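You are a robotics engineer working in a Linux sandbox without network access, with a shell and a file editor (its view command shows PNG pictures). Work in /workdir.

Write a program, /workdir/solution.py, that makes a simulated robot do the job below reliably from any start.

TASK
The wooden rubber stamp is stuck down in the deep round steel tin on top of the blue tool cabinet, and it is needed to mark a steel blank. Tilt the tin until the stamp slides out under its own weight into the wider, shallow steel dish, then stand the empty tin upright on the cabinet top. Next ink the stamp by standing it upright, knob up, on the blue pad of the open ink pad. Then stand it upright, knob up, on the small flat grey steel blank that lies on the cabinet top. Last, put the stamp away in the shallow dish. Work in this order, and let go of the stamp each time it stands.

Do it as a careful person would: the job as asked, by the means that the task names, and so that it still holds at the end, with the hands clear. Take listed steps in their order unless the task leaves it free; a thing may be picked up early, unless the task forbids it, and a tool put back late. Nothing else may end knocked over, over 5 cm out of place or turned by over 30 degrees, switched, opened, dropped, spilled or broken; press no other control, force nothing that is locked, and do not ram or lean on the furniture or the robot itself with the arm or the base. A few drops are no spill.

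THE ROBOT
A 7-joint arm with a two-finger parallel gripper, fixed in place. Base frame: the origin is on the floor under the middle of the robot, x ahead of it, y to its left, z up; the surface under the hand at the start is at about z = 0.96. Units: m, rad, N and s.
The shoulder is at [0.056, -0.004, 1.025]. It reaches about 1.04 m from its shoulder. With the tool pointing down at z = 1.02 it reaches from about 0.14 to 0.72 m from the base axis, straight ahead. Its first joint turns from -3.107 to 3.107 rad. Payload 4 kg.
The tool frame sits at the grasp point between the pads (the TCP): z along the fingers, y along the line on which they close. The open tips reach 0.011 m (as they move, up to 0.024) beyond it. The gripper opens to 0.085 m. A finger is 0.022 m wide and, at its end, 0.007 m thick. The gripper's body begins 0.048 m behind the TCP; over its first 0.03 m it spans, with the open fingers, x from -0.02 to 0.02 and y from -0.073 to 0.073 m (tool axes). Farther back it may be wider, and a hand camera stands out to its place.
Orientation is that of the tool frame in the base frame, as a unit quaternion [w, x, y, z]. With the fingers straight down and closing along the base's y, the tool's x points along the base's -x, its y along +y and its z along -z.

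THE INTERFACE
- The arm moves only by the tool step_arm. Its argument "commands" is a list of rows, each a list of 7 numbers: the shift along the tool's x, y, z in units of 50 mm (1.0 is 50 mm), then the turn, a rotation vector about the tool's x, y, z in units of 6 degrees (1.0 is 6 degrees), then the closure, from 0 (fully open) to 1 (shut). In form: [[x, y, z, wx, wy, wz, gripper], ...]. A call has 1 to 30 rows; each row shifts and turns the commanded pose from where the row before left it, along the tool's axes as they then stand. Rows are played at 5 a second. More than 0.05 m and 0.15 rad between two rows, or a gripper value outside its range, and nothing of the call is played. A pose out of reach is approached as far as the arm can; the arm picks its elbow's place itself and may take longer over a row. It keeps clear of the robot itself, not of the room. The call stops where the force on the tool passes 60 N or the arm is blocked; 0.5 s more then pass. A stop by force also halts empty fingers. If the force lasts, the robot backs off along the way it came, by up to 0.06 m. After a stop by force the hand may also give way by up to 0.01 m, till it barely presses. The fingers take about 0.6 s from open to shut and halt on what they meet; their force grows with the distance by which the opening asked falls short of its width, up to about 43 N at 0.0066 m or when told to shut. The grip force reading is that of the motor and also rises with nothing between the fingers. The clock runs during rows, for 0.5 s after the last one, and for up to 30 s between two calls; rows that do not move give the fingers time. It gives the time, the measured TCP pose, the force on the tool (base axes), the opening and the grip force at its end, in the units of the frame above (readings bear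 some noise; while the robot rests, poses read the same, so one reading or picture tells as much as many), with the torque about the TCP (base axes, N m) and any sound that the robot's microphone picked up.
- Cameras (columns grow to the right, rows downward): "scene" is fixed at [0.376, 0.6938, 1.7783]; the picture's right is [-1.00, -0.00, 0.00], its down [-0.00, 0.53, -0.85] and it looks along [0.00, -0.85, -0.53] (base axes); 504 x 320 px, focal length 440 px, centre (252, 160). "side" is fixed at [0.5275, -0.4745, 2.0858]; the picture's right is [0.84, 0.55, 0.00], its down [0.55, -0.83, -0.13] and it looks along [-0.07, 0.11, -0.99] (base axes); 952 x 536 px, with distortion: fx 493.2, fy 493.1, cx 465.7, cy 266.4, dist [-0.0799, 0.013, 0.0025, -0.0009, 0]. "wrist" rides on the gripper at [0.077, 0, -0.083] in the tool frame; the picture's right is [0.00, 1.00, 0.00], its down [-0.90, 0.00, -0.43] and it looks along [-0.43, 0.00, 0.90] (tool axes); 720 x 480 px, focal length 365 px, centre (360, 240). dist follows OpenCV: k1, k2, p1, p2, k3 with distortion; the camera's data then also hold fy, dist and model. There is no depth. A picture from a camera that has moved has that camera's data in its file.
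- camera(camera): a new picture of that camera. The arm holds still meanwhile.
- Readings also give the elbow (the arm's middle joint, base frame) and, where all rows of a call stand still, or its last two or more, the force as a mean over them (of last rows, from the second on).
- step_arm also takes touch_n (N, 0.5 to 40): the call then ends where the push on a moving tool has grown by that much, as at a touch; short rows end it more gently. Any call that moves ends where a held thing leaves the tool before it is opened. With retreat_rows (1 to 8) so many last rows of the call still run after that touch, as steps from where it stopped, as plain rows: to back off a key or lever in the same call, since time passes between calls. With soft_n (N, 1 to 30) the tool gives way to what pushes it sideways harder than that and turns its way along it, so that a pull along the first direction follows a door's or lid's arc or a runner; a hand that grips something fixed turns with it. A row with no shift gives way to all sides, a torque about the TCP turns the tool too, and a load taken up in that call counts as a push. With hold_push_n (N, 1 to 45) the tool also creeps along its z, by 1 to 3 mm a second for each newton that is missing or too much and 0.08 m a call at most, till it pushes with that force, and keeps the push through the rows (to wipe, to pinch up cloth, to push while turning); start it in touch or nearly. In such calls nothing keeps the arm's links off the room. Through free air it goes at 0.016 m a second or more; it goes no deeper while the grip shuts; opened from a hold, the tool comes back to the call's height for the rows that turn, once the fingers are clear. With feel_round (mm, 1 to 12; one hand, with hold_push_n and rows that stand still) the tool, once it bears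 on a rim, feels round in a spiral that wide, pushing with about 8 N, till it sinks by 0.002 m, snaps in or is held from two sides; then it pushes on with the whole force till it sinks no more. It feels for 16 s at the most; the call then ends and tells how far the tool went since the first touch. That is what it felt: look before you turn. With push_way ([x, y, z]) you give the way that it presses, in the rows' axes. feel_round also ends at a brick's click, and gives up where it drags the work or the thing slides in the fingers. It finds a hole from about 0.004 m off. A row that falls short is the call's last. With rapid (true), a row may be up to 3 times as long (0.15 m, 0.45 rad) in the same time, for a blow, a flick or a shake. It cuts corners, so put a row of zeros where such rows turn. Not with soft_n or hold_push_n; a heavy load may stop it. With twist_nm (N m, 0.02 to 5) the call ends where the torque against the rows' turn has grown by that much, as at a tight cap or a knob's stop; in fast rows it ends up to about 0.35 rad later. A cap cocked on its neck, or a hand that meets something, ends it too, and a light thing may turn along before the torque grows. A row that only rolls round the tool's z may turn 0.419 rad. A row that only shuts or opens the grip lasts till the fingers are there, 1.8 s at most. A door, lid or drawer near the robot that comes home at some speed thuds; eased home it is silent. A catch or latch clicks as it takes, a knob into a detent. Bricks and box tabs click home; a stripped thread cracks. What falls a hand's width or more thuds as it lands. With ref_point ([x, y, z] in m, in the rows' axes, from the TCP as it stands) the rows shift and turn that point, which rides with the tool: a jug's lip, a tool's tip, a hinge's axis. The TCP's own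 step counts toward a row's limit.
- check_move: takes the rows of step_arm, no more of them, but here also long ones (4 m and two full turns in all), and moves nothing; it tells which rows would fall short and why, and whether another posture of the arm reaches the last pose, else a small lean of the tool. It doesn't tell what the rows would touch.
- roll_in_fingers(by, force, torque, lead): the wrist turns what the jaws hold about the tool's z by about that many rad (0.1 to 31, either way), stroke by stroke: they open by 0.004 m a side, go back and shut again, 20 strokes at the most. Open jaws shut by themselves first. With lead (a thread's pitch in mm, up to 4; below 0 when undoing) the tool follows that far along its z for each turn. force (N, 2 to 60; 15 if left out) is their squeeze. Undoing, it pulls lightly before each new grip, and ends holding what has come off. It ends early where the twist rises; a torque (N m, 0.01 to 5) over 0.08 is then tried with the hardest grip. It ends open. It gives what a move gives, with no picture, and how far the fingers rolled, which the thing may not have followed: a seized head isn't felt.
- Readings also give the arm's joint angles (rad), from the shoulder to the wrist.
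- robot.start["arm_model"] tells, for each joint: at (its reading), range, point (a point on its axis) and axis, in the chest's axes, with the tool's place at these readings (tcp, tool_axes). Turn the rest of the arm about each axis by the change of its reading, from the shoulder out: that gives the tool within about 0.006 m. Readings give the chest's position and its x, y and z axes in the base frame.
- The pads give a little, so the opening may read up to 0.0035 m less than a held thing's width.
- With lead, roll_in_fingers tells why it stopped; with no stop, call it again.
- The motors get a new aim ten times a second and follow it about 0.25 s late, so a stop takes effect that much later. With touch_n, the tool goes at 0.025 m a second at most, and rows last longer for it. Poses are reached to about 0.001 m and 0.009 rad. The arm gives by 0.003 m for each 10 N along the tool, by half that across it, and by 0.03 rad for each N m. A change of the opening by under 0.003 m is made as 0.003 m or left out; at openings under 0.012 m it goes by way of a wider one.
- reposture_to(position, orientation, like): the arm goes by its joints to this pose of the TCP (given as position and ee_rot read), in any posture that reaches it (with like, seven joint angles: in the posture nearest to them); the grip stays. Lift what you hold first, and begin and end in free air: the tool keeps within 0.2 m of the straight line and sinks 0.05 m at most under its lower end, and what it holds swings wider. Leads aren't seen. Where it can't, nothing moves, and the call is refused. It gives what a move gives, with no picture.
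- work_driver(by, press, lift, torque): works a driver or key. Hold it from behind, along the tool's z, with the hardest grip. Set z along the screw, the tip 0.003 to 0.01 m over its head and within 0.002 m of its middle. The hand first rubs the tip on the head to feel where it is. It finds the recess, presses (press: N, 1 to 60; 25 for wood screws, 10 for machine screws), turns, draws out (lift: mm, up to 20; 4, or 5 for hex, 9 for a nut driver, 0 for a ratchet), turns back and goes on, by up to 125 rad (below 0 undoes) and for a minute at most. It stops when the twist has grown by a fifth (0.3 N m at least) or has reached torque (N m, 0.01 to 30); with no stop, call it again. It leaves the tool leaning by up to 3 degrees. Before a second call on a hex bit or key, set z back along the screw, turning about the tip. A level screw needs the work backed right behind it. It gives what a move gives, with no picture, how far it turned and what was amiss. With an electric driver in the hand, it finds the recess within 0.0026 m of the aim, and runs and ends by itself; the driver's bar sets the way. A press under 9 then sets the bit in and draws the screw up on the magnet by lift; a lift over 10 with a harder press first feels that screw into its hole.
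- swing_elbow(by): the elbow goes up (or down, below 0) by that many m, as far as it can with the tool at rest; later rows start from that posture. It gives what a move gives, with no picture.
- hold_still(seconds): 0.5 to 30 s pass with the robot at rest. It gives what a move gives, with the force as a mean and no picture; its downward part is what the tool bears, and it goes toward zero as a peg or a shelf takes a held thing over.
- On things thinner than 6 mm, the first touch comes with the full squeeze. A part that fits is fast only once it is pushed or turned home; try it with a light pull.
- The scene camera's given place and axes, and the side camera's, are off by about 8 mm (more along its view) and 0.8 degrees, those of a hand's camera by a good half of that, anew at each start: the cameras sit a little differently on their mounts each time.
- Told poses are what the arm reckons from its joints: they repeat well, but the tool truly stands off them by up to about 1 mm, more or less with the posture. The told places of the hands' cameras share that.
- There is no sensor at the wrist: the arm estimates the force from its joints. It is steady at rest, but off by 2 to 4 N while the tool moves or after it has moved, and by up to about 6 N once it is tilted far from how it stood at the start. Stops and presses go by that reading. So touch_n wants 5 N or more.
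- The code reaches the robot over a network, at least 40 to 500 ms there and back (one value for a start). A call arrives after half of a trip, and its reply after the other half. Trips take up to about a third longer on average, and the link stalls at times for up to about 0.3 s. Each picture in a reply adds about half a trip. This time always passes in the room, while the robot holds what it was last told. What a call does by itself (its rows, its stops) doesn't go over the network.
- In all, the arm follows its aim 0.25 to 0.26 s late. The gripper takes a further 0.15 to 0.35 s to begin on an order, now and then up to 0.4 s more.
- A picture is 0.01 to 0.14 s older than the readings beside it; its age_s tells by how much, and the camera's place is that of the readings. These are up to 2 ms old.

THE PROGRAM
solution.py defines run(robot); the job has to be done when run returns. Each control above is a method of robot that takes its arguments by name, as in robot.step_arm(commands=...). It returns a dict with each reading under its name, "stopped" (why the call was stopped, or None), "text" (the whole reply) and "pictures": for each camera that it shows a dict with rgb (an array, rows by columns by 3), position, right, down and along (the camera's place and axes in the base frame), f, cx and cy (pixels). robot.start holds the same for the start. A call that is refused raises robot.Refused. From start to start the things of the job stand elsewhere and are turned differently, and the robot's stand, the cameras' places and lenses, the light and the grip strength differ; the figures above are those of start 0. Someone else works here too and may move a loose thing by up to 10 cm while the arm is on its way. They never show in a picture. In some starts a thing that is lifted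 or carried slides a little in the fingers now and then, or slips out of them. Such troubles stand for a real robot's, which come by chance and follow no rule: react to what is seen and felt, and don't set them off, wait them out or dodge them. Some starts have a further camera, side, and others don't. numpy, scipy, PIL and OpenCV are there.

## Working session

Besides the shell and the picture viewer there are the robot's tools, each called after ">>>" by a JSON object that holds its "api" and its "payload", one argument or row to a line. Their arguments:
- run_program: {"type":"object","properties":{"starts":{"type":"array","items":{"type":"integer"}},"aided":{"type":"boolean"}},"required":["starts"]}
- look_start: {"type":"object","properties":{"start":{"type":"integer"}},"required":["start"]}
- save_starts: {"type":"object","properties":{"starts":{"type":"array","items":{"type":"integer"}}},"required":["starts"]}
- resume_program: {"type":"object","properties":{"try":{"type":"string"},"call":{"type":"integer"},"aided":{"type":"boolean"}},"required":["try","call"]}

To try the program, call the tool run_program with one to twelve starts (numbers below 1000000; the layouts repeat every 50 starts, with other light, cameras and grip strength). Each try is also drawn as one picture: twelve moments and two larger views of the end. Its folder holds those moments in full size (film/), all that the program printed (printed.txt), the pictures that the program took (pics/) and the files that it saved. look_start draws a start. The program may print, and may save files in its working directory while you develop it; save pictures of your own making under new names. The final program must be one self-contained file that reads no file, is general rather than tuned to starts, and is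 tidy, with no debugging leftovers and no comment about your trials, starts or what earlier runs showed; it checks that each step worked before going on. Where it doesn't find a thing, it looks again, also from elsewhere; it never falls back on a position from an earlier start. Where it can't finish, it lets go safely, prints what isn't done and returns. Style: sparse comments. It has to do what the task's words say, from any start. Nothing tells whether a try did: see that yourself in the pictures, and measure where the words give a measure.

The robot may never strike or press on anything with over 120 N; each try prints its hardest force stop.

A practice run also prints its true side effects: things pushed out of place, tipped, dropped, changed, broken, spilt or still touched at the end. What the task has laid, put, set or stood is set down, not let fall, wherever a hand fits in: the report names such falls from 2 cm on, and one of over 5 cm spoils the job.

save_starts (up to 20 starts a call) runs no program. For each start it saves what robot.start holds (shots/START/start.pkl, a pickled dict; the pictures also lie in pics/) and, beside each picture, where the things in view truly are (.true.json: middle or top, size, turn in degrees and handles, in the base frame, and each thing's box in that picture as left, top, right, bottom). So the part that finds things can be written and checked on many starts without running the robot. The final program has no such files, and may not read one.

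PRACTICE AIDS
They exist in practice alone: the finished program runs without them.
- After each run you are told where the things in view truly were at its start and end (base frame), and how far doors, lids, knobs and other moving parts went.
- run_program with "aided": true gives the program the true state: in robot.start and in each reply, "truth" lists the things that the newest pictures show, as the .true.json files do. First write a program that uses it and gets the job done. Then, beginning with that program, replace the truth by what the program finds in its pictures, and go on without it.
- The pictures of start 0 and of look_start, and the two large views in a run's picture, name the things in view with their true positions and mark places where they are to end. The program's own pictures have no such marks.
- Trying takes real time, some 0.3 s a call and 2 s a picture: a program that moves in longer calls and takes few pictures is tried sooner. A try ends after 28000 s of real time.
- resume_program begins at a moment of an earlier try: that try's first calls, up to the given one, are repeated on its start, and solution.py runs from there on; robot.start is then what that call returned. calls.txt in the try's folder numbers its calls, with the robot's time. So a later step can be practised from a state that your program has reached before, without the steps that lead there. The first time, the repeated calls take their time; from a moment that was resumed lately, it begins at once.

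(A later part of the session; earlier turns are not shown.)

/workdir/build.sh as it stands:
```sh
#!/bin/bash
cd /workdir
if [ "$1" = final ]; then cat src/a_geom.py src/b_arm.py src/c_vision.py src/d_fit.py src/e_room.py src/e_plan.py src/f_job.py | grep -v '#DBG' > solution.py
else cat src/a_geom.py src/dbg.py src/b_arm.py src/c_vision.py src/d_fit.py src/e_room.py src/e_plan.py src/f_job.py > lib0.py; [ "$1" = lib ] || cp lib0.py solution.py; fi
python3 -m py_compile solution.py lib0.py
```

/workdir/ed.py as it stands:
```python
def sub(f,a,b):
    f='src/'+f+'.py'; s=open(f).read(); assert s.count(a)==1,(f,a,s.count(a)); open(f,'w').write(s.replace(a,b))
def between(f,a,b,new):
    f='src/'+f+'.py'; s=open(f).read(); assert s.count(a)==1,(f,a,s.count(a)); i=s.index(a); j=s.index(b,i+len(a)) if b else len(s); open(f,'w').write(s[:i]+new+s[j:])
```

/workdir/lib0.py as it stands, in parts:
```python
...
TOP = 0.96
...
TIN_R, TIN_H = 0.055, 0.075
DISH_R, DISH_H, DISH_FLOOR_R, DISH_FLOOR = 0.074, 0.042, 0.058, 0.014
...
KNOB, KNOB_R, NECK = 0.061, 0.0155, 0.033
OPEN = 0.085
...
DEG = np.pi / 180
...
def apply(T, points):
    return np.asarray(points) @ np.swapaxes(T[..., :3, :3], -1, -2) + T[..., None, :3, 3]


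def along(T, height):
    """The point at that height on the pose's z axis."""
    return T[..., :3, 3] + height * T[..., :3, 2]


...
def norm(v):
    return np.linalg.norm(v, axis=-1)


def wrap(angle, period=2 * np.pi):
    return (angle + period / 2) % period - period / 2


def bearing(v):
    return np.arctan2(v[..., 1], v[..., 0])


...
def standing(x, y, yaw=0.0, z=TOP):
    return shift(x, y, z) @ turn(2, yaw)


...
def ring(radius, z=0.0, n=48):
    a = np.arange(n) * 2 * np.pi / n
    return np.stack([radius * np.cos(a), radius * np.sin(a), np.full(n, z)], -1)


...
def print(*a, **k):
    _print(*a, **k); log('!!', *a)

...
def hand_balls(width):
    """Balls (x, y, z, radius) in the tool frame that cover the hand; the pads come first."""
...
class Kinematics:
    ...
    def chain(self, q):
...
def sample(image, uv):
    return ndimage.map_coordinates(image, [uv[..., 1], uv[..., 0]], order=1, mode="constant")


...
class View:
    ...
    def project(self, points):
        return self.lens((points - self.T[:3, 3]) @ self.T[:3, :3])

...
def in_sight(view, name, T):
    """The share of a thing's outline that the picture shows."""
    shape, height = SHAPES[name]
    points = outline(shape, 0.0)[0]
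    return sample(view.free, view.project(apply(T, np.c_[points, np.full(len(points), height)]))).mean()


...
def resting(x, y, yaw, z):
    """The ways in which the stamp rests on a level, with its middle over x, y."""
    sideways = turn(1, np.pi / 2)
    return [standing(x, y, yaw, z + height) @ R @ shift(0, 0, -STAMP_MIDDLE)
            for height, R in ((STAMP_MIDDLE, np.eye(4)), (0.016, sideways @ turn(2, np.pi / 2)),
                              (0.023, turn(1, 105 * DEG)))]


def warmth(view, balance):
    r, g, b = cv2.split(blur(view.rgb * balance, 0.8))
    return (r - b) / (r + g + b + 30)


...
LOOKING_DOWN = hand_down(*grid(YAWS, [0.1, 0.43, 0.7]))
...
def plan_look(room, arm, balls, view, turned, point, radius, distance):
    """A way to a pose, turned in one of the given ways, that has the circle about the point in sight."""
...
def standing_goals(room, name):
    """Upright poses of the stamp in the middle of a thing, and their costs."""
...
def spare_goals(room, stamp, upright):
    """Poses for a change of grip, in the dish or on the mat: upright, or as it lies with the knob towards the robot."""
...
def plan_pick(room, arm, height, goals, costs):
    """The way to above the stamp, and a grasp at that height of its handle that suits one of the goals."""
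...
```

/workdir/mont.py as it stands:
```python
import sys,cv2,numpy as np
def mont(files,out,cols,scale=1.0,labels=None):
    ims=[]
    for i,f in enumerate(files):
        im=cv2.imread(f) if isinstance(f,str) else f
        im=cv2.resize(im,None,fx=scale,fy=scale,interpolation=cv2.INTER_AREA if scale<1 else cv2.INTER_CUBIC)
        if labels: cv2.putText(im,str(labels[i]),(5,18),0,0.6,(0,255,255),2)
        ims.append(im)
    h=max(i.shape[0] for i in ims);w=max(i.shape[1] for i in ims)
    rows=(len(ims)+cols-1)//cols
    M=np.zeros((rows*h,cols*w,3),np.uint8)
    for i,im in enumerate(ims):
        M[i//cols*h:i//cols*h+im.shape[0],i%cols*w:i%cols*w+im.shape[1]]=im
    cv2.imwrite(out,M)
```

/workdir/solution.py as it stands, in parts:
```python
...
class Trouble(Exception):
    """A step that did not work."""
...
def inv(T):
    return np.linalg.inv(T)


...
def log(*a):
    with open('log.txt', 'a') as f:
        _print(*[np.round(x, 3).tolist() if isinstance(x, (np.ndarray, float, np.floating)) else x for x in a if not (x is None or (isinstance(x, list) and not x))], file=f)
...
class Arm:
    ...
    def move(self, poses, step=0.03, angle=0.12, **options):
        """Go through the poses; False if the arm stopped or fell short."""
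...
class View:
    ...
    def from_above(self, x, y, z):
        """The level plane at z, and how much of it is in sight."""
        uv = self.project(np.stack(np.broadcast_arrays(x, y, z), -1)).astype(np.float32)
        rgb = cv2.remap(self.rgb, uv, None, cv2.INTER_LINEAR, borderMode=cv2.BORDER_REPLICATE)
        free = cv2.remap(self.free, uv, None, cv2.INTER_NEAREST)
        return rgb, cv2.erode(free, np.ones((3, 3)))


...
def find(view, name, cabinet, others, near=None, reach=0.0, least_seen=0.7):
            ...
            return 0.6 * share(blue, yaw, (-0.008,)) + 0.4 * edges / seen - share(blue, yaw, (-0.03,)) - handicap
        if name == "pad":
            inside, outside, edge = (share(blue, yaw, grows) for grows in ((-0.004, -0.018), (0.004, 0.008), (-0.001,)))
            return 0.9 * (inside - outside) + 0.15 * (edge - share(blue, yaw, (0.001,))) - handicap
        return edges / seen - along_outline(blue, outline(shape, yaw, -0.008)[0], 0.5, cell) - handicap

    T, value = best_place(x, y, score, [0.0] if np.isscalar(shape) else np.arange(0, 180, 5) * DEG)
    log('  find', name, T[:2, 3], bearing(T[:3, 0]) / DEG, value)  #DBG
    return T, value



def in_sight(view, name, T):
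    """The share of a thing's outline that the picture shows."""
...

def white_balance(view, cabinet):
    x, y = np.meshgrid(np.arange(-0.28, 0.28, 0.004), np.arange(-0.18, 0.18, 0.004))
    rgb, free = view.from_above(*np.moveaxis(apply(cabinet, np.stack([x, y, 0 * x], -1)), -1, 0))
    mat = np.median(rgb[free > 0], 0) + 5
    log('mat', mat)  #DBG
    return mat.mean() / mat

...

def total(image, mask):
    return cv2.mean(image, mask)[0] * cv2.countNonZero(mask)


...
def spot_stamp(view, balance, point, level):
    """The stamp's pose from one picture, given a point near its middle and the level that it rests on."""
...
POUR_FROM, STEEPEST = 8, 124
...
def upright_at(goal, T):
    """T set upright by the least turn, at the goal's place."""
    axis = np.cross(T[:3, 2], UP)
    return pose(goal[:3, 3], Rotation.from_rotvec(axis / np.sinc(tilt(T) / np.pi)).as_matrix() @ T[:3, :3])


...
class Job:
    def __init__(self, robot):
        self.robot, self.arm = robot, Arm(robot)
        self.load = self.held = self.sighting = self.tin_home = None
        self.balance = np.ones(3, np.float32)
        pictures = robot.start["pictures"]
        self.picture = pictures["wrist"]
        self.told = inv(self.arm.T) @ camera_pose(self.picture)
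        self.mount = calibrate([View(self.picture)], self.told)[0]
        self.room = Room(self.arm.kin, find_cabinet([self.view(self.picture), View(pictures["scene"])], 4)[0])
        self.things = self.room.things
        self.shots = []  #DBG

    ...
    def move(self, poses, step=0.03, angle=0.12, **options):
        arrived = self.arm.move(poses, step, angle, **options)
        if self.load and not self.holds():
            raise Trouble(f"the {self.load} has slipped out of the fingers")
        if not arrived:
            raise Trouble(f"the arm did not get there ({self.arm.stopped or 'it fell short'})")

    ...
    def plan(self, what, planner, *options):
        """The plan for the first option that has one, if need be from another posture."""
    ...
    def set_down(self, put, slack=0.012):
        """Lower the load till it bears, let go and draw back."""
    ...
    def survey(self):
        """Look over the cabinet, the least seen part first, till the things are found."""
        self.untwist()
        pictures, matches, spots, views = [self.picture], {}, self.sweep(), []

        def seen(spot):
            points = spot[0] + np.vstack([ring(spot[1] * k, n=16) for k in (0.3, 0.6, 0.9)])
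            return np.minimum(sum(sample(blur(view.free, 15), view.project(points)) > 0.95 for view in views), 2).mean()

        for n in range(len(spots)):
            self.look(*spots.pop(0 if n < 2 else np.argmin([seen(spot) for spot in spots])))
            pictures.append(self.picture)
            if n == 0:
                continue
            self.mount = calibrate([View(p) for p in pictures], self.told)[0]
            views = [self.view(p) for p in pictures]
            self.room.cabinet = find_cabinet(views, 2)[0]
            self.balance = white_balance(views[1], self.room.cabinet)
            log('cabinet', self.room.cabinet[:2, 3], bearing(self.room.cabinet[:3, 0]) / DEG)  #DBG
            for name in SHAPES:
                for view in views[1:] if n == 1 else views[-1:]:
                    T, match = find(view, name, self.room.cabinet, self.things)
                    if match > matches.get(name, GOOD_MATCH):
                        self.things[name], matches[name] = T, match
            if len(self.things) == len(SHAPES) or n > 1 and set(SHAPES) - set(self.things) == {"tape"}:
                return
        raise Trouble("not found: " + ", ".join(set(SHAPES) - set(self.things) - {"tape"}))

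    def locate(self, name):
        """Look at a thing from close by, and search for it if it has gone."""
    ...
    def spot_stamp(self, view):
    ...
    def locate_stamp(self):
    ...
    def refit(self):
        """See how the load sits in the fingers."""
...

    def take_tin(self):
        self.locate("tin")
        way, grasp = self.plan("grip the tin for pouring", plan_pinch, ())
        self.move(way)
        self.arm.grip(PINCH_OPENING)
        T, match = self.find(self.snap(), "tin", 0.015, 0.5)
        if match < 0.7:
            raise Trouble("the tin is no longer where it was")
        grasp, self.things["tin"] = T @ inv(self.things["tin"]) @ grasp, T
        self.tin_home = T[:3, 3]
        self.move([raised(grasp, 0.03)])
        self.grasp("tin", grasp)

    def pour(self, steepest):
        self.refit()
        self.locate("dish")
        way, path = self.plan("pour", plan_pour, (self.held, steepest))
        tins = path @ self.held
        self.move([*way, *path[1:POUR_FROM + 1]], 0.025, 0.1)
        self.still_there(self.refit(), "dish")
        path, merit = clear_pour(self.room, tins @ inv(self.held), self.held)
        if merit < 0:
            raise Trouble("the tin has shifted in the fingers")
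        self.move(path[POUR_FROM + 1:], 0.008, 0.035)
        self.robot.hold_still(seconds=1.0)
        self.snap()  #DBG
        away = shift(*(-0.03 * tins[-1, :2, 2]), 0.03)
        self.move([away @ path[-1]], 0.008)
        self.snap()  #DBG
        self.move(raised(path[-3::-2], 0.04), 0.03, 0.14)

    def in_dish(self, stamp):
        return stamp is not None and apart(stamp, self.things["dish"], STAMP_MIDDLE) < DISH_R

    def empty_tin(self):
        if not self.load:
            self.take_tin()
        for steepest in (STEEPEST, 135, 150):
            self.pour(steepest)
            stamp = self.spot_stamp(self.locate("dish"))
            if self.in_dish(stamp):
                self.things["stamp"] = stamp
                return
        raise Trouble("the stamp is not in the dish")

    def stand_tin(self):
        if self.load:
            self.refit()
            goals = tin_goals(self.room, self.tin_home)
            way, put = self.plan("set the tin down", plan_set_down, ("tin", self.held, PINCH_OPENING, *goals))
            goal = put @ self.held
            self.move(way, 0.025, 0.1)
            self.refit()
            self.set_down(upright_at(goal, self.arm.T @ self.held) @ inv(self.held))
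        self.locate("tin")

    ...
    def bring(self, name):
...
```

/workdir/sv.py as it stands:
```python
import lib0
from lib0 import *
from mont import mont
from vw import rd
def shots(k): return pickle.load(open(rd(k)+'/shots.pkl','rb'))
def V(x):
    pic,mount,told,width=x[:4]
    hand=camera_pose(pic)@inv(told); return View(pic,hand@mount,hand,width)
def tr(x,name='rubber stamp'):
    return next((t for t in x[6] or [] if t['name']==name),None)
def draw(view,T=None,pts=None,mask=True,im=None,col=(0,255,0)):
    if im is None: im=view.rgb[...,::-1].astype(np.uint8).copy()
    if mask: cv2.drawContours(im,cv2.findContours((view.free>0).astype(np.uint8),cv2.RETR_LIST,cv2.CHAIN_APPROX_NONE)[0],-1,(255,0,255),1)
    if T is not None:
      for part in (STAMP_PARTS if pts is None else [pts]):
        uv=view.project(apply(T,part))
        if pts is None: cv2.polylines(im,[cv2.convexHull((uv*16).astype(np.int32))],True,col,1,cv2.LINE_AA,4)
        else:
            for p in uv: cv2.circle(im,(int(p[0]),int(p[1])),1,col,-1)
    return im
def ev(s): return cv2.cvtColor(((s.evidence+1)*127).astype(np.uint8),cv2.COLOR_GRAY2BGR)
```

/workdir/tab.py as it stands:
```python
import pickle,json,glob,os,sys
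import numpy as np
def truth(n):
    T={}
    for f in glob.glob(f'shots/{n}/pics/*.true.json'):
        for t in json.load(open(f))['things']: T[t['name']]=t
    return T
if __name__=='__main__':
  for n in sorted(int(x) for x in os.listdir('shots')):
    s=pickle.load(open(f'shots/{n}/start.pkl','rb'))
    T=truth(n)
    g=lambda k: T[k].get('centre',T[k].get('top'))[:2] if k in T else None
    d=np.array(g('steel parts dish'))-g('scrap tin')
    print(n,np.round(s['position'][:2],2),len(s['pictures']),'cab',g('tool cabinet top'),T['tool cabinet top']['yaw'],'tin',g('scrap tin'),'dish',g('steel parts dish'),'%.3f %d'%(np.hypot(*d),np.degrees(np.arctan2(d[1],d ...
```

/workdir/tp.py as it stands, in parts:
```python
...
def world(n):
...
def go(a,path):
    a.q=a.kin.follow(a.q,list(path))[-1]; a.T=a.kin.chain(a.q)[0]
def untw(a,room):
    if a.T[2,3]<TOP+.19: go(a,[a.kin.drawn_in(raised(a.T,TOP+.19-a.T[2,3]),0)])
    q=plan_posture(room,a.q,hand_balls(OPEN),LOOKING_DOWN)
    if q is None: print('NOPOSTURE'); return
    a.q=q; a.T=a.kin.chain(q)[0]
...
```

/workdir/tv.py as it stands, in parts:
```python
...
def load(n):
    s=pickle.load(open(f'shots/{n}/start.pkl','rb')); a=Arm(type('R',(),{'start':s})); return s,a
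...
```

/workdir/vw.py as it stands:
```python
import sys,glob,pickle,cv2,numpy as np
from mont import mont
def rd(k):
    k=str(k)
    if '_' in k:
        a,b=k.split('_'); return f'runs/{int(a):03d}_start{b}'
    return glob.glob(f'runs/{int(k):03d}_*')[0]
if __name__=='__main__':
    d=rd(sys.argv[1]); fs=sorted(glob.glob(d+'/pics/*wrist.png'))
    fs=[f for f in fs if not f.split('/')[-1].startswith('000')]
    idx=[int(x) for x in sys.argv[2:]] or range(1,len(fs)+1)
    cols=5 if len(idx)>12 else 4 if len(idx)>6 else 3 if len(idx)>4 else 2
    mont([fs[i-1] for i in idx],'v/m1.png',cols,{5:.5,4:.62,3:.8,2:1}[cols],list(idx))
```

```bash
cd /workdir && export OMP_NUM_THREADS=1 OPENBLAS_NUM_THREADS=1 && cat > tq.py <<'EOF'
from tp import *
def sim(n):
    a,room,view=world(n); out=f'{n}:'; rng=np.random.default_rng(n+1000)
    d=room.things['dish'][:3,3]; untw(a,room); q0=a.q.copy(); fails=[]
    for yaw in np.arange(0,360,30)+rng.uniform(0,30):
        off=rng.uniform(0,0.02); pd=yaw*DEG; o=pd+rng.normal()*.7
        S=resting(d[0]+off*np.cos(o),d[1]+off*np.sin(o),pd,TOP+DISH_FLOOR)[1]; room.things['stamp']=S
        a.q=q0; a.T=a.kin.chain(q0)[0]; a.width=OPEN
        way=plan_look(room,a,hand_balls(OPEN),view,LOOKING_DOWN,along(S,.035),.07,.21); go(a,way)
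        aims=[standing_goals(room,'pad'),spare_goals(room,S,True),spare_goals(room,S,False)]
        for last in (0,1):
            for j,(h,goals) in enumerate([(KNOB,g) for g in aims]+[(NECK,aims[2])]):
                p=plan_pick(room,a,h,*goals)
                if p: break
            if p: break
            untw(a,room)
        out+=f' {j}{"u"*last}' if p else f' X({wrap(pd-bearing(d))/DEG:.0f},{off*1000:.0f})'
    return out
if __name__=='__main__':
    from multiprocessing import Pool
    ns=[int(x) for x in sys.argv[1:]] or range(50)
    with Pool(2) as P:
        for o in P.imap(sim,ns): print(o,flush=True)
EOF
time python3 tq.py > tq1.txt; cat tq1.txt; rm -f log.txt
```

```text
0: 0 0 0 0 0 0 0 0 0 0 2 0
1: 0 0 0 0 0 0 0 0 0 0 0 1
2: 0 0 0 0 0 0 0 0 0 0 0 0
3: 1 0 0 0 0 0 0 0 0 1 1 2
4: 0 0 0 0 0 0 0 0 0 0 0 0
5: 1 0 0 0 0 0 0 0 0 0 2 2
6: 2 0 0 0 0 0 0 0 0 0 0 1
7: 0 0 0 0 0 0 0 0 0 0 0 0
8: 2 1 0 0 0 0 0 0 0 0 2 2
9: 0 0 0 0 0 0 0 0 0 1 1 1
10: 2 2 0 0 0 0 0 0 0 0 0 2
11: 2 0 0 0 0 0 0 0 0 0 2 2
12: 2 0 0 0 0 0 0 0 0 0 0 2
13: 0 0 0 0 0 0 0 0 0 2 2 1
14: 2 1 0 0 0 0 0 0 2 2 X(-7,6) 2
15: 1 0 0 0 0 0 0 0 0 2 2 2
16: 1 0 0 0 0 0 0 0 0 0 0 1
17: 2 0 0 0 0 0 0 0 0 0 0 2
18: 0 0 0 0 0 0 0 0 0 0 0 0
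19: 0 0 0 0 0 0 0 0 0 1 2 2
20: 0 0 0 0 0 0 0 0 0 0 0 0
21: 2 0 0 0 0 0 0 0 0 0 0 0
22: 0 0 0 0 0 0 0 0 0 0 0 0
23: 2 1 0 0 0 0 0 0 0 2 2 2
24: 0 0 0 0 0 0 0 0 0 0 0 0
25: 0 0 0 0 0 0 0 0 0 0 0 0
26: 2 2 0 0 0 0 0 0 0 2 2 2
27: 0 0 0 0 0 0 0 0 0 0 0 0
28: 0 0 0 0 0 0 0 0 0 0 2 2
29: 0 0 0 0 0 0 0 0 0 0 0 0
30: 0 0 0 0 0 0 0 0 0 0 0 1
31: 0 0 0 0 0 0 0 0 0 0 0 0
32: 0 0 0 0 0 0 0 0 0 0 0 0
33: 1 0 0 0 0 0 0 0 0 0 2 0
34: 0 0 0 0 0 0 0 0 0 0 0 0
35: 0 0 0 0 0 0 0 0 0 0 0 0
36: 0 0 0 0 0 0 0 0 0 0 0 0
37: 0 0 0 0 0 0 0 0 0 0 1 1
38: 0 0 0 0 0 0 0 0 0 0 0 0
39: 0 0 0 0 0 0 0 0 0 0 0 0
40: 0 0 0 0 0 0 0 0 0 2 2 1
41: 0 0 0 0 0 0 0 0 0 0 0 0
42: 2 2 0 0 0 0 0 0 0 0 2 2
43: 0 0 0 0 0 0 0 0 0 0 0 0
44: 2 1 0 0 0 0 0 0 0 0 2 2
45: 0 0 0 0 0 0 0 1 1 2 2 2
46: 0 0 0 0 0 0 0 0 0 0 0 0
47: 0 0 0 0 0 0 0 0 0 0 0 0
48: 0 0 0 0 0 0 0 0 0 0 0 0
49: 2 2 0 0 0 0 0 0 0 0 2 2
real	1m53.766s
user	3m39.650s
sys	0m2.464s
```

```bash
cd /workdir && export OMP_NUM_THREADS=1 OPENBLAS_NUM_THREADS=1 && cat > t33.py <<'EOF'
from sv import *
import glob
lib0.log=lambda *a:None
def wood_in(view,balance,tin):
    warm=warmth(view,balance)
    pts=apply(tin,np.vstack([ring(r,TIN_H,int(r*2000)+1) for r in np.arange(0.002,0.05,0.002)]))
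    return (sample(warm,view.project(pts))>0.13).mean()
full=[];empty=[]
for d in sorted(glob.glob('runs/01[234]_*')):
    S=pickle.load(open(d+'/shots.pkl','rb'))
    for i,x in enumerate(S):
        t=tr(x,'scrap tin'); s=tr(x)
        if x[4] or not t or x[3]<.08: continue
        v=V(x); T=standing(*t['centre'][:2])
        if norm(v.T[:3,3]-along(T,TIN_H))>0.3 or in_sight(v,'tin',T)<.97: continue
        inside=s is not None and norm(np.array(s['centre'][:2])-t['centre'][:2])<.05
        (full if inside else empty).append((round(wood_in(v,x[7],T),3),d[5:],i+1))
print(sorted(full)[:10],len(full)); print(sorted(empty)[-10:],len(empty))
EOF
python3 t33.py
```

```text
[(np.float64(0.0), '014_start42', 4), (np.float64(0.148), '012_start7', 3), (np.float64(0.149), '013_start9', 3), (np.float64(0.15), '013_start16', 6), (np.float64(0.15), '014_start41', 3), (np.float64(0.151), '013_start12', 3), (np.float64(0.151), '013_start18', 6), (np.float64(0.151), '014_start23', 3), (np.float64(0.152), '013_start20', 3), (np.float64(0.152), '014_start42', 8)] 39
[(np.float64(0.0), '014_start14', 13), (np.float64(0.0), '014_start21', 15), (np.float64(0.0), '014_start22', 13), (np.float64(0.0), '014_start23', 13), (np.float64(0.0), '014_start37', 13), (np.float64(0.0), '014_start41', 13), (np.float64(0.0), '014_start42', 18), (np.float64(0.0), '014_start45', 13), (np.float64(0.0), '014_start48', 15), (np.float64(0.0), '014_start49', 16)] 31
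```

```bash
cd /workdir && export OMP_NUM_THREADS=1 OPENBLAS_NUM_THREADS=1 && python3 - <<'EOF'
from ed import *
between('c_vision','def white_balance','',
'''def white_balance(views, cabinet):
    """Gains that make the mat grey."""
    x, y = np.meshgrid(np.arange(-0.28, 0.28, 0.004), np.arange(-0.18, 0.18, 0.004))
    places = np.moveaxis(apply(cabinet, np.stack([x, y, 0 * x], -1)), -1, 0)
    pixels = [rgb[free > 0] for rgb, free in (view.from_above(*places) for view in views)]
    mat = np.median(np.vstack([np.ones((1, 3), np.float32), *pixels]), 0) + 5
    log('mat', mat)  #DBG
    return mat.mean() / mat
''')
sub('c_vision','''    return T, value



def in_sight''','''    return T, value


def in_sight''')
sub('f_job','white_balance(views[1], self.room.cabinet)','white_balance(views, self.room.cabinet)')
sub('d_fit','''def total(image, mask):''','''def wood_in_tin(view, balance, tin):
    mouth = np.vstack([ring(r, TIN_H, int(2000 * r)) for r in np.arange(0.002, 0.05, 0.002)])
    return np.mean(sample(warmth(view, balance), view.project(apply(tin, mouth))) > 0.13) > 0.04


def total(image, mask):''')
sub('f_job','''    def take_tin(self):
        self.locate("tin")
''','''    def take_tin(self):
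''')
sub('f_job','''    def pour(self, steepest):
        self.refit()
        self.locate("dish")
        way, path = self.plan("pour", plan_pour, (self.held, steepest))''','''    def pour(self):
        self.refit()
        self.locate("dish")
        way, path = self.plan("pour", plan_pour, (self.held, STEEPEST + 12 * min(self.pours, 2)))''')
sub('f_job','''        self.move(path[POUR_FROM + 1:], 0.008, 0.035)
        self.robot.hold_still(seconds=1.0)
''','''        self.tilted = True
        self.move(path[POUR_FROM + 1:], 0.008, 0.035)
        self.robot.hold_still(seconds=1.0)
        self.pours += 1
''')
between('f_job','    def empty_tin(self):','    def stand_tin(self):','''    def empty_tin(self):
        view = self.stand_tin()
        if self.tilted and not wood_in_tin(view, self.balance, self.things["tin"]):
            self.things.setdefault("stamp", self.things["dish"])
            self.locate_stamp()
            if not self.in_dish(self.things["stamp"]):
                print("the stamp has landed beside the dish")
                self.bring("dish")
            return
        self.take_tin()
        self.pour()
        stamp = self.spot_stamp(self.locate("dish"))
        if not self.in_dish(stamp):
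            raise Trouble("the stamp is not seen in the dish")
        self.things["stamp"] = stamp

''')
sub('f_job','''    def stand_tin(self):
        if self.load:''','''    def stand_tin(self):
        """Set the tin down if it is held, and look at it."""
        if self.load == "tin":''')
sub('f_job','''            self.set_down(upright_at(goal, self.arm.T @ self.held) @ inv(self.held))
        self.locate("tin")''','''            self.set_down(upright_at(goal, self.arm.T @ self.held) @ inv(self.held))
        return self.locate("tin")''')
sub('f_job','''        self.balance = np.ones(3, np.float32)
''','''        self.tilted, self.pours = False, 0
        self.balance = np.ones(3, np.float32)
''')
EOF
./build.sh; wc -l solution.py
```

```text
1506 solution.py
```

>>> {"api": "run_program", "payload": {
  "starts": [26,24,25,27,28,29,30,31,32,33,34,35],
  "aided": true
}}

```text
start 26: the program ran to its end; ended at 419 s after 177 calls; force stops 0; side effects: none; picture: runs/015_start26/film.png
truly, at the start (base frame, m): scrap tin middle [0.55, -0.219, 0.997], turned -90.0 degrees; steel parts dish middle [0.624, -0.402, 0.981], turned -107.0 degrees; tool cabinet top top [0.476, -0.37, 0.96], turned -90.0 degrees; rubber stamp middle [0.55, -0.219, 1.003], turned -90.0 degrees; ink pad middle [0.359, -0.549, 0.968], turned -100.0 degrees; short steel blank middle [0.372, -0.269, 0.964], turned 163.0 degrees; top tool cabinet drawer middle [0.377, -0.37, 0.872], slid to 0.0 (shut 0.0, open 0.375)
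truly, at the end (base frame, m): scrap tin middle [0.557, -0.201, 0.997], turned -81.0 degrees; steel parts dish middle [0.624, -0.402, 0.981], turned -107.0 degrees; tool cabinet top top [0.476, -0.37, 0.96], turned -90.0 degrees; rubber stamp middle [0.624, -0.401, 1.013], turned -15.0 degrees; ink pad middle [0.359, -0.549, 0.968], turned -100.0 degrees; short steel blank middle [0.372, -0.269, 0.964], turned 163.0 degrees; masking tape middle [0.61, -0.569, 0.972], turned -90.0 degrees; top tool cabinet drawer middle [0.377, -0.37, 0.872], slid to 0.0 (shut 0.0, open 0.375); second tool cabinet drawer middle [0.377, -0.37, 0.779], slid to 0.0 (shut 0.0, open 0.375)
truly, parts that move: top tool cabinet drawer slides from 0 (shut) to 375 (open) mm: 0 at the start, 0 to 0 on the way, 0 at the end; second tool cabinet drawer slides from 0 (shut) to 375 (open) mm: 0 at the start, 0 to 0 on the way, 0 at the end; third tool cabinet drawer slides from 0 (shut) to 375 (open) mm: 0 at the start, 0 to 0 on the way, 0 at the end; fourth tool cabinet drawer slides from 0 (shut) to 375 (open) mm: 0 at the start, 0 to 0 on the way, 0 at the end
the arm keeps its posture: it found no way there; nothing moved
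the stamp has slipped out of the fingers
the blank is not to be found
the blank is not to be found
Done.

start 24: the program ran to its end; ended at 250 s after 108 calls; force stops 0; side effects: none; picture: runs/015_start24/film.png
truly, at the start (base frame, m): scrap tin middle [0.55, -0.095, 0.997], turned -90.0 degrees; steel parts dish middle [0.523, -0.257, 0.981], turned 13.0 degrees; tool cabinet top top [0.476, -0.37, 0.96], turned -90.0 degrees; rubber stamp middle [0.55, -0.095, 1.003], turned -90.0 degrees; ink pad middle [0.445, -0.529, 0.968], turned -70.0 degrees; short steel blank middle [0.324, -0.27, 0.964], turned 136.0 degrees
truly, at the end (base frame, m): scrap tin middle [0.605, -0.133, 0.997], turned -104.0 degrees; steel parts dish middle [0.523, -0.257, 0.981], turned 13.0 degrees; tool cabinet top top [0.476, -0.37, 0.96], turned -90.0 degrees; rubber stamp middle [0.521, -0.257, 1.013], turned 150.0 degrees; ink pad middle [0.445, -0.529, 0.968], turned -70.0 degrees; short steel blank middle [0.324, -0.27, 0.964], turned 137.0 degrees; masking tape middle [0.61, -0.445, 0.972], turned -90.0 degrees; top tool cabinet drawer middle [0.377, -0.37, 0.872], slid to 0.0 (shut 0.0, open 0.375); second tool cabinet drawer middle [0.377, -0.37, 0.779], slid to 0.0 (shut 0.0, open 0.375)
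truly, parts that move: top tool cabinet drawer slides from 0 (shut) to 375 (open) mm: 0 at the start, 0 to 0 on the way, 0 at the end; second tool cabinet drawer slides from 0 (shut) to 375 (open) mm: 0 at the start, 0 to 0 on the way, 0 at the end; third tool cabinet drawer slides from 0 (shut) to 375 (open) mm: 0 at the start, 0 to 0 on the way, 0 at the end
Done.

start 25: the program ran to its end; ended at 276 s after 111 calls; force stops 0; side effects: none; picture: runs/015_start25/film.png
truly, at the start (base frame, m): scrap tin middle [0.55, -0.119, 0.997], turned -90.0 degrees; steel parts dish middle [0.525, -0.294, 0.981], turned 84.0 degrees; tool cabinet top top [0.476, -0.37, 0.96], turned -90.0 degrees; rubber stamp middle [0.55, -0.119, 1.003], turned -90.0 degrees; ink pad middle [0.477, -0.482, 0.968], turned 180.0 degrees; short steel blank middle [0.425, -0.099, 0.964], turned 73.0 degrees
truly, at the end (base frame, m): scrap tin middle [0.553, -0.131, 0.997], turned -110.0 degrees; steel parts dish middle [0.525, -0.294, 0.981], turned 84.0 degrees; tool cabinet top top [0.476, -0.37, 0.96], turned -90.0 degrees; rubber stamp middle [0.525, -0.294, 1.013], turned -134.0 degrees; ink pad middle [0.477, -0.482, 0.968], turned 180.0 degrees; short steel blank middle [0.425, -0.099, 0.964], turned 73.0 degrees; masking tape middle [0.61, -0.469, 0.972], turned -90.0 degrees; top tool cabinet drawer middle [0.377, -0.37, 0.872], slid to 0.0 (shut 0.0, open 0.375)
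truly, parts that move: top tool cabinet drawer slides from 0 (shut) to 375 (open) mm: 0 at the start, 0 to 0 on the way, 0 at the end; second tool cabinet drawer slides from 0 (shut) to 375 (open) mm: 0 at the start, 0 to 0 on the way, 0 at the end
Done.

start 27: the program ran to its end; ended at 268 s after 113 calls; force stops 0; side effects: none; picture: runs/015_start27/film.png
truly, at the start (base frame, m): scrap tin middle [0.55, -0.129, 0.997], turned -90.0 degrees; steel parts dish middle [0.528, -0.311, 0.981], turned 92.0 degrees; tool cabinet top top [0.476, -0.37, 0.96], turned -90.0 degrees; rubber stamp middle [0.55, -0.129, 1.003], turned -90.0 degrees; ink pad middle [0.34, -0.548, 0.968], turned 77.0 degrees; short steel blank middle [0.326, -0.105, 0.964], turned -71.0 degrees
truly, at the end (base frame, m): scrap tin middle [0.547, -0.131, 0.997], turned -94.0 degrees; steel parts dish middle [0.528, -0.311, 0.981], turned 92.0 degrees; tool cabinet top top [0.476, -0.37, 0.96], turned -90.0 degrees; rubber stamp middle [0.526, -0.311, 1.013], turned -91.0 degrees; ink pad middle [0.34, -0.548, 0.968], turned 77.0 degrees; short steel blank middle [0.326, -0.105, 0.964], turned -71.0 degrees; masking tape middle [0.61, -0.479, 0.972], turned -90.0 degrees; top tool cabinet drawer middle [0.377, -0.37, 0.872], slid to 0.0 (shut 0.0, open 0.375); second tool cabinet drawer middle [0.377, -0.37, 0.779], slid to 0.0 (shut 0.0, open 0.375)
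truly, parts that move: top tool cabinet drawer slides from 0 (shut) to 375 (open) mm: 0 at the start, 0 to 0 on the way, 0 at the end; second tool cabinet drawer slides from 0 (shut) to 375 (open) mm: 0 at the start, 0 to 0 on the way, 0 at the end; third tool cabinet drawer slides from 0 (shut) to 375 (open) mm: 0 at the start, 0 to 0 on the way, 0 at the end
Done.

start 28: the program ran to its end; ended at 269 s after 104 calls; force stops 0; side effects: none; picture: runs/015_start28/film.png
truly, at the start (base frame, m): scrap tin middle [0.6, -0.122, 0.997], turned -90.0 degrees; steel parts dish middle [0.625, -0.306, 0.981], turned 91.0 degrees; tool cabinet top top [0.526, -0.37, 0.96], turned -90.0 degrees; rubber stamp middle [0.6, -0.122, 1.003], turned -90.0 degrees; ink pad middle [0.434, -0.563, 0.968], turned -74.0 degrees; short steel blank middle [0.475, -0.154, 0.964], turned -179.0 degrees
truly, at the end (base frame, m): scrap tin middle [0.626, -0.132, 0.997], turned -67.0 degrees; steel parts dish middle [0.625, -0.306, 0.981], turned 91.0 degrees; tool cabinet top top [0.526, -0.37, 0.96], turned -90.0 degrees; rubber stamp middle [0.625, -0.308, 1.013], turned 166.0 degrees; ink pad middle [0.434, -0.563, 0.968], turned -74.0 degrees; short steel blank middle [0.475, -0.154, 0.964], turned -179.0 degrees; masking tape middle [0.66, -0.472, 0.972], turned -90.0 degrees; top tool cabinet drawer middle [0.427, -0.37, 0.872], slid to 0.0 (shut 0.0, open 0.375); second tool cabinet drawer middle [0.427, -0.37, 0.779], slid to 0.0 (shut 0.0, open 0.375)
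truly, parts that move: top tool cabinet drawer slides from 0 (shut) to 375 (open) mm: 0 at the start, 0 to 0 on the way, 0 at the end; second tool cabinet drawer slides from 0 (shut) to 375 (open) mm: 0 at the start, 0 to 0 on the way, 0 at the end; third tool cabinet drawer slides from 0 (shut) to 375 (open) mm: 0 at the start, 0 to 0 on the way, 0 at the end; fourth tool cabinet drawer slides from 0 (shut) to 375 (open) mm: 0 at the start, 0 to 0 on the way, 0 at the end
Done.

start 29: the program ran to its end; ended at 238 s after 104 calls; force stops 0; side effects: none; picture: runs/015_start29/film.png
truly, at the start (base frame, m): scrap tin middle [0.55, -0.142, 0.997], turned -90.0 degrees; steel parts dish middle [0.52, -0.335, 0.981], turned -101.0 degrees; tool cabinet top top [0.476, -0.37, 0.96], turned -90.0 degrees; rubber stamp middle [0.55, -0.142, 1.003], turned -90.0 degrees; ink pad middle [0.425, -0.576, 0.968], turned 9.0 degrees; short steel blank middle [0.35, -0.313, 0.964], turned 53.0 degrees
truly, at the end (base frame, m): scrap tin middle [0.555, -0.128, 0.997], turned -72.0 degrees; steel parts dish middle [0.52, -0.335, 0.981], turned -101.0 degrees; tool cabinet top top [0.476, -0.37, 0.96], turned -90.0 degrees; rubber stamp middle [0.517, -0.334, 1.013], turned -119.0 degrees; ink pad middle [0.426, -0.576, 0.968], turned 9.0 degrees; short steel blank middle [0.35, -0.313, 0.964], turned 53.0 degrees; masking tape middle [0.61, -0.492, 0.972], turned -90.0 degrees; top tool cabinet drawer middle [0.377, -0.37, 0.872], slid to 0.0 (shut 0.0, open 0.375); second tool cabinet drawer middle [0.377, -0.37, 0.779], slid to 0.0 (shut 0.0, open 0.375); third tool cabinet drawer middle [0.377, -0.37, 0.685], slid to 0.0 (shut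 0.0, open 0.375)
truly, parts that move: top tool cabinet drawer slides from 0 (shut) to 375 (open) mm: 0 at the start, 0 to 0 on the way, 0 at the end; second tool cabinet drawer slides from 0 (shut) to 375 (open) mm: 0 at the start, 0 to 0 on the way, 0 at the end; third tool cabinet drawer slides from 0 (shut) to 375 (open) mm: 0 at the start, 0 to 0 on the way, 0 at the end; fourth tool cabinet drawer slides from 0 (shut) to 375 (open) mm: 0 at the start, 0 to 0 on the way, 0 at the end
Done.

start 30: the program ran to its end; ended at 256 s after 117 calls; force stops 0; side effects: none; picture: runs/015_start30/film.png
truly, at the start (base frame, m): scrap tin middle [0.55, -0.157, 0.997], turned -90.0 degrees; steel parts dish middle [0.565, -0.338, 0.981], turned -80.0 degrees; tool cabinet top top [0.476, -0.37, 0.96], turned -90.0 degrees; rubber stamp middle [0.55, -0.157, 1.003], turned -90.0 degrees; ink pad middle [0.393, -0.513, 0.968], turned 101.0 degrees; short steel blank middle [0.372, -0.349, 0.964], turned 168.0 degrees; top tool cabinet drawer middle [0.377, -0.37, 0.872], slid to 0.0 (shut 0.0, open 0.375)
truly, at the end (base frame, m): scrap tin middle [0.542, -0.13, 0.997], turned -81.0 degrees; steel parts dish middle [0.565, -0.338, 0.981], turned -80.0 degrees; tool cabinet top top [0.476, -0.37, 0.96], turned -90.0 degrees; rubber stamp middle [0.564, -0.338, 1.013], turned -14.0 degrees; ink pad middle [0.393, -0.513, 0.968], turned 102.0 degrees; short steel blank middle [0.372, -0.349, 0.964], turned 168.0 degrees; masking tape middle [0.61, -0.507, 0.972], turned -90.0 degrees; top tool cabinet drawer middle [0.377, -0.37, 0.872], slid to 0.0 (shut 0.0, open 0.375); second tool cabinet drawer middle [0.377, -0.37, 0.779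], slid to 0.0 (shut 0.0, open 0.375)
truly, parts that move: top tool cabinet drawer slides from 0 (shut) to 375 (open) mm: 0 at the start, 0 to 0 on the way, 0 at the end; second tool cabinet drawer slides from 0 (shut) to 375 (open) mm: 0 at the start, 0 to 0 on the way, 0 at the end; third tool cabinet drawer slides from 0 (shut) to 375 (open) mm: 0 at the start, 0 to 0 on the way, 0 at the end
the stamp has slipped out of the fingers
Done.

start 31: the program ran to its end; ended at 250 s after 108 calls; force stops 0; side effects: none; picture: runs/015_start31/film.png
truly, at the start (base frame, m): scrap tin middle [0.55, -0.115, 0.997], turned -90.0 degrees; steel parts dish middle [0.515, -0.276, 0.981], turned 18.0 degrees; tool cabinet top top [0.476, -0.32, 0.96], turned -90.0 degrees; rubber stamp middle [0.55, -0.115, 1.003], turned -90.0 degrees; ink pad middle [0.341, -0.272, 0.968], turned -172.0 degrees; short steel blank middle [0.304, -0.12, 0.964], turned 120.0 degrees
truly, at the end (base frame, m): scrap tin middle [0.571, -0.082, 0.997], turned -69.0 degrees; steel parts dish middle [0.515, -0.276, 0.981], turned 18.0 degrees; tool cabinet top top [0.476, -0.32, 0.96], turned -90.0 degrees; rubber stamp middle [0.515, -0.277, 1.013], turned -76.0 degrees; ink pad middle [0.341, -0.272, 0.968], turned -172.0 degrees; short steel blank middle [0.304, -0.12, 0.964], turned 120.0 degrees; masking tape middle [0.61, -0.465, 0.972], turned -90.0 degrees; top tool cabinet drawer middle [0.377, -0.32, 0.872], slid to 0.0 (shut 0.0, open 0.375); second tool cabinet drawer middle [0.377, -0.32, 0.779], slid to 0.0 (shut 0.0, open 0.375)
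truly, parts that move: top tool cabinet drawer slides from 0 (shut) to 375 (open) mm: 0 at the start, 0 to 0 on the way, 0 at the end; second tool cabinet drawer slides from 0 (shut) to 375 (open) mm: 0 at the start, 0 to 0 on the way, 0 at the end; third tool cabinet drawer slides from 0 (shut) to 375 (open) mm: 0 at the start, 0 to 0 on the way, 0 at the end; fourth tool cabinet drawer slides from 0 (shut) to 375 (open) mm: 0 at the start, 0 to 0 on the way, 0 at the end
Done.

start 32: the program ran to its end; ended at 234 s after 108 calls; force stops 0; side effects: none; picture: runs/015_start32/film.png
truly, at the start (base frame, m): scrap tin middle [0.55, -0.172, 0.997], turned -90.0 degrees; steel parts dish middle [0.54, -0.322, 0.981], turned -90.0 degrees; tool cabinet top top [0.476, -0.42, 0.96], turned -90.0 degrees; rubber stamp middle [0.55, -0.172, 1.003], turned -90.0 degrees; ink pad middle [0.351, -0.584, 0.968], turned 140.0 degrees; short steel blank middle [0.39, -0.237, 0.964], turned -10.0 degrees; top tool cabinet drawer middle [0.377, -0.42, 0.872], slid to 0.0 (shut 0.0, open 0.375)
truly, at the end (base frame, m): scrap tin middle [0.548, -0.183, 0.997], turned -77.0 degrees; steel parts dish middle [0.54, -0.322, 0.981], turned -90.0 degrees; tool cabinet top top [0.476, -0.42, 0.96], turned -90.0 degrees; rubber stamp middle [0.538, -0.322, 1.013], turned 166.0 degrees; ink pad middle [0.351, -0.584, 0.968], turned 140.0 degrees; short steel blank middle [0.39, -0.237, 0.964], turned -10.0 degrees; masking tape middle [0.61, -0.522, 0.972], turned -90.0 degrees; top tool cabinet drawer middle [0.377, -0.42, 0.872], slid to 0.0 (shut 0.0, open 0.375)
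truly, parts that move: top tool cabinet drawer slides from 0 (shut) to 375 (open) mm: 0 at the start, 0 to 0 on the way, 0 at the end; second tool cabinet drawer slides from 0 (shut) to 375 (open) mm: 0 at the start, 0 to 0 on the way, 0 at the end
Done.

start 33: the program ran to its end; ended at 249 s after 104 calls; force stops 0; side effects: none; picture: runs/015_start33/film.png
truly, at the start (base frame, m): scrap tin middle [0.6, -0.193, 0.997], turned -90.0 degrees; steel parts dish middle [0.59, -0.343, 0.981], turned -90.0 degrees; tool cabinet top top [0.526, -0.37, 0.96], turned -90.0 degrees; rubber stamp middle [0.6, -0.193, 1.003], turned -90.0 degrees; ink pad middle [0.414, -0.411, 0.968], turned 44.0 degrees; short steel blank middle [0.43, -0.239, 0.964], turned -2.0 degrees
truly, at the end (base frame, m): scrap tin middle [0.612, -0.137, 0.997], turned -87.0 degrees; steel parts dish middle [0.59, -0.343, 0.981], turned -90.0 degrees; tool cabinet top top [0.526, -0.37, 0.96], turned -90.0 degrees; rubber stamp middle [0.588, -0.342, 1.013], turned 166.0 degrees; ink pad middle [0.414, -0.411, 0.968], turned 44.0 degrees; short steel blank middle [0.43, -0.239, 0.964], turned -2.0 degrees; masking tape middle [0.66, -0.543, 0.972], turned -90.0 degrees; top tool cabinet drawer middle [0.427, -0.37, 0.872], slid to 0.0 (shut 0.0, open 0.375); second tool cabinet drawer middle [0.427, -0.37, 0.779], slid to 0.0 (shut 0.0, open 0.375); third tool cabinet drawer middle [0.427, -0.37, 0.685], slid to 0.0 (shut 0.0, open 0.375)
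truly, parts that move: top tool cabinet drawer slides from 0 (shut) to 375 (open) mm: 0 at the start, 0 to 0 on the way, 0 at the end; second tool cabinet drawer slides from 0 (shut) to 375 (open) mm: 0 at the start, 0 to 0 on the way, 0 at the end; third tool cabinet drawer slides from 0 (shut) to 375 (open) mm: 0 at the start, 0 to 0 on the way, 0 at the end; fourth tool cabinet drawer slides from 0 (shut) to 375 (open) mm: 0 at the start, 0 to 0 on the way, 0 at the end
Done.

start 34: the program ran to its end; ended at 226 s after 105 calls; force stops 0; side effects: none; picture: runs/015_start34/film.png
truly, at the start (base frame, m): scrap tin middle [0.55, -0.092, 0.997], turned -90.0 degrees; steel parts dish middle [0.391, -0.279, 0.981], turned 30.0 degrees; tool cabinet top top [0.476, -0.32, 0.96], turned -90.0 degrees; rubber stamp middle [0.55, -0.092, 1.003], turned -90.0 degrees; ink pad middle [0.425, -0.483, 0.968], turned -158.0 degrees; short steel blank middle [0.382, -0.105, 0.964], turned -153.0 degrees; top tool cabinet drawer middle [0.377, -0.32, 0.872], slid to 0.0 (shut 0.0, open 0.375)
truly, at the end (base frame, m): scrap tin middle [0.566, -0.084, 0.997], turned -66.0 degrees; steel parts dish middle [0.391, -0.279, 0.981], turned 30.0 degrees; tool cabinet top top [0.476, -0.32, 0.96], turned -90.0 degrees; rubber stamp middle [0.388, -0.278, 1.013], turned -180.0 degrees; ink pad middle [0.426, -0.483, 0.968], turned -158.0 degrees; short steel blank middle [0.382, -0.105, 0.964], turned -153.0 degrees; top tool cabinet drawer middle [0.377, -0.32, 0.872], slid to 0.0 (shut 0.0, open 0.375); masking tape middle [0.61, -0.442, 0.972], turned -90.0 degrees; second tool cabinet drawer middle [0.377, -0.32, 0.779], slid to 0.0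 (shut 0.0, open 0.375); third tool cabinet drawer middle [0.377, -0.32, 0.685], slid to 0.0 (shut 0.0, open 0.375)
truly, parts that move: top tool cabinet drawer slides from 0 (shut) to 375 (open) mm: 0 at the start, 0 to 0 on the way, 0 at the end; second tool cabinet drawer slides from 0 (shut) to 375 (open) mm: 0 at the start, 0 to 0 on the way, 0 at the end; third tool cabinet drawer slides from 0 (shut) to 375 (open) mm: 0 at the start, 0 to 0 on the way, 0 at the end; fourth tool cabinet drawer slides from 0 (shut) to 375 (open) mm: 0 at the start, 0 to 0 on the way, 0 at the end
Done.

start 35: the program ran to its end; ended at 265 s after 108 calls; force stops 0; side effects: none; picture: runs/015_start35/film.png
truly, at the start (base frame, m): scrap tin middle [0.55, -0.084, 0.997], turned -90.0 degrees; steel parts dish middle [0.461, -0.232, 0.981], turned -93.0 degrees; tool cabinet top top [0.476, -0.32, 0.96], turned -90.0 degrees; rubber stamp middle [0.55, -0.084, 1.003], turned -90.0 degrees; ink pad middle [0.383, -0.409, 0.968], turned -64.0 degrees; short steel blank middle [0.371, -0.074, 0.964], turned 71.0 degrees
truly, at the end (base frame, m): scrap tin middle [0.606, -0.077, 0.997], turned -71.0 degrees; steel parts dish middle [0.461, -0.232, 0.981], turned -93.0 degrees; tool cabinet top top [0.476, -0.32, 0.96], turned -90.0 degrees; rubber stamp middle [0.368, -0.074, 1.007], turned 71.0 degrees; ink pad middle [0.383, -0.409, 0.968], turned -64.0 degrees; short steel blank middle [0.371, -0.074, 0.964], turned 71.0 degrees; top tool cabinet drawer middle [0.377, -0.32, 0.872], slid to 0.0 (shut 0.0, open 0.375); second tool cabinet drawer middle [0.377, -0.32, 0.779], slid to 0.0 (shut 0.0, open 0.375)
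truly, parts that move: top tool cabinet drawer slides from 0 (shut) to 375 (open) mm: 0 at the start, 0 to 0 on the way, 0 at the end; second tool cabinet drawer slides from 0 (shut) to 375 (open) mm: 0 at the start, 0 to 0 on the way, 0 at the end; third tool cabinet drawer slides from 0 (shut) to 375 (open) mm: 0 at the start, 0 to 0 on the way, 0 at the end; fourth tool cabinet drawer slides from 0 (shut) to 375 (open) mm: 0 at the start, 0 to 0 on the way, 0 at the end
the stamp is not seen in the fingers
the stamp is not seen in the fingers
the stamp is not seen in the fingers
the stamp is not seen in the fingers
the stamp is not seen in the fingers
the stamp is not seen in the fingers
the stamp is not seen in the fingers
Not done: stand the stamp on the blank; put the stamp in the dish
```

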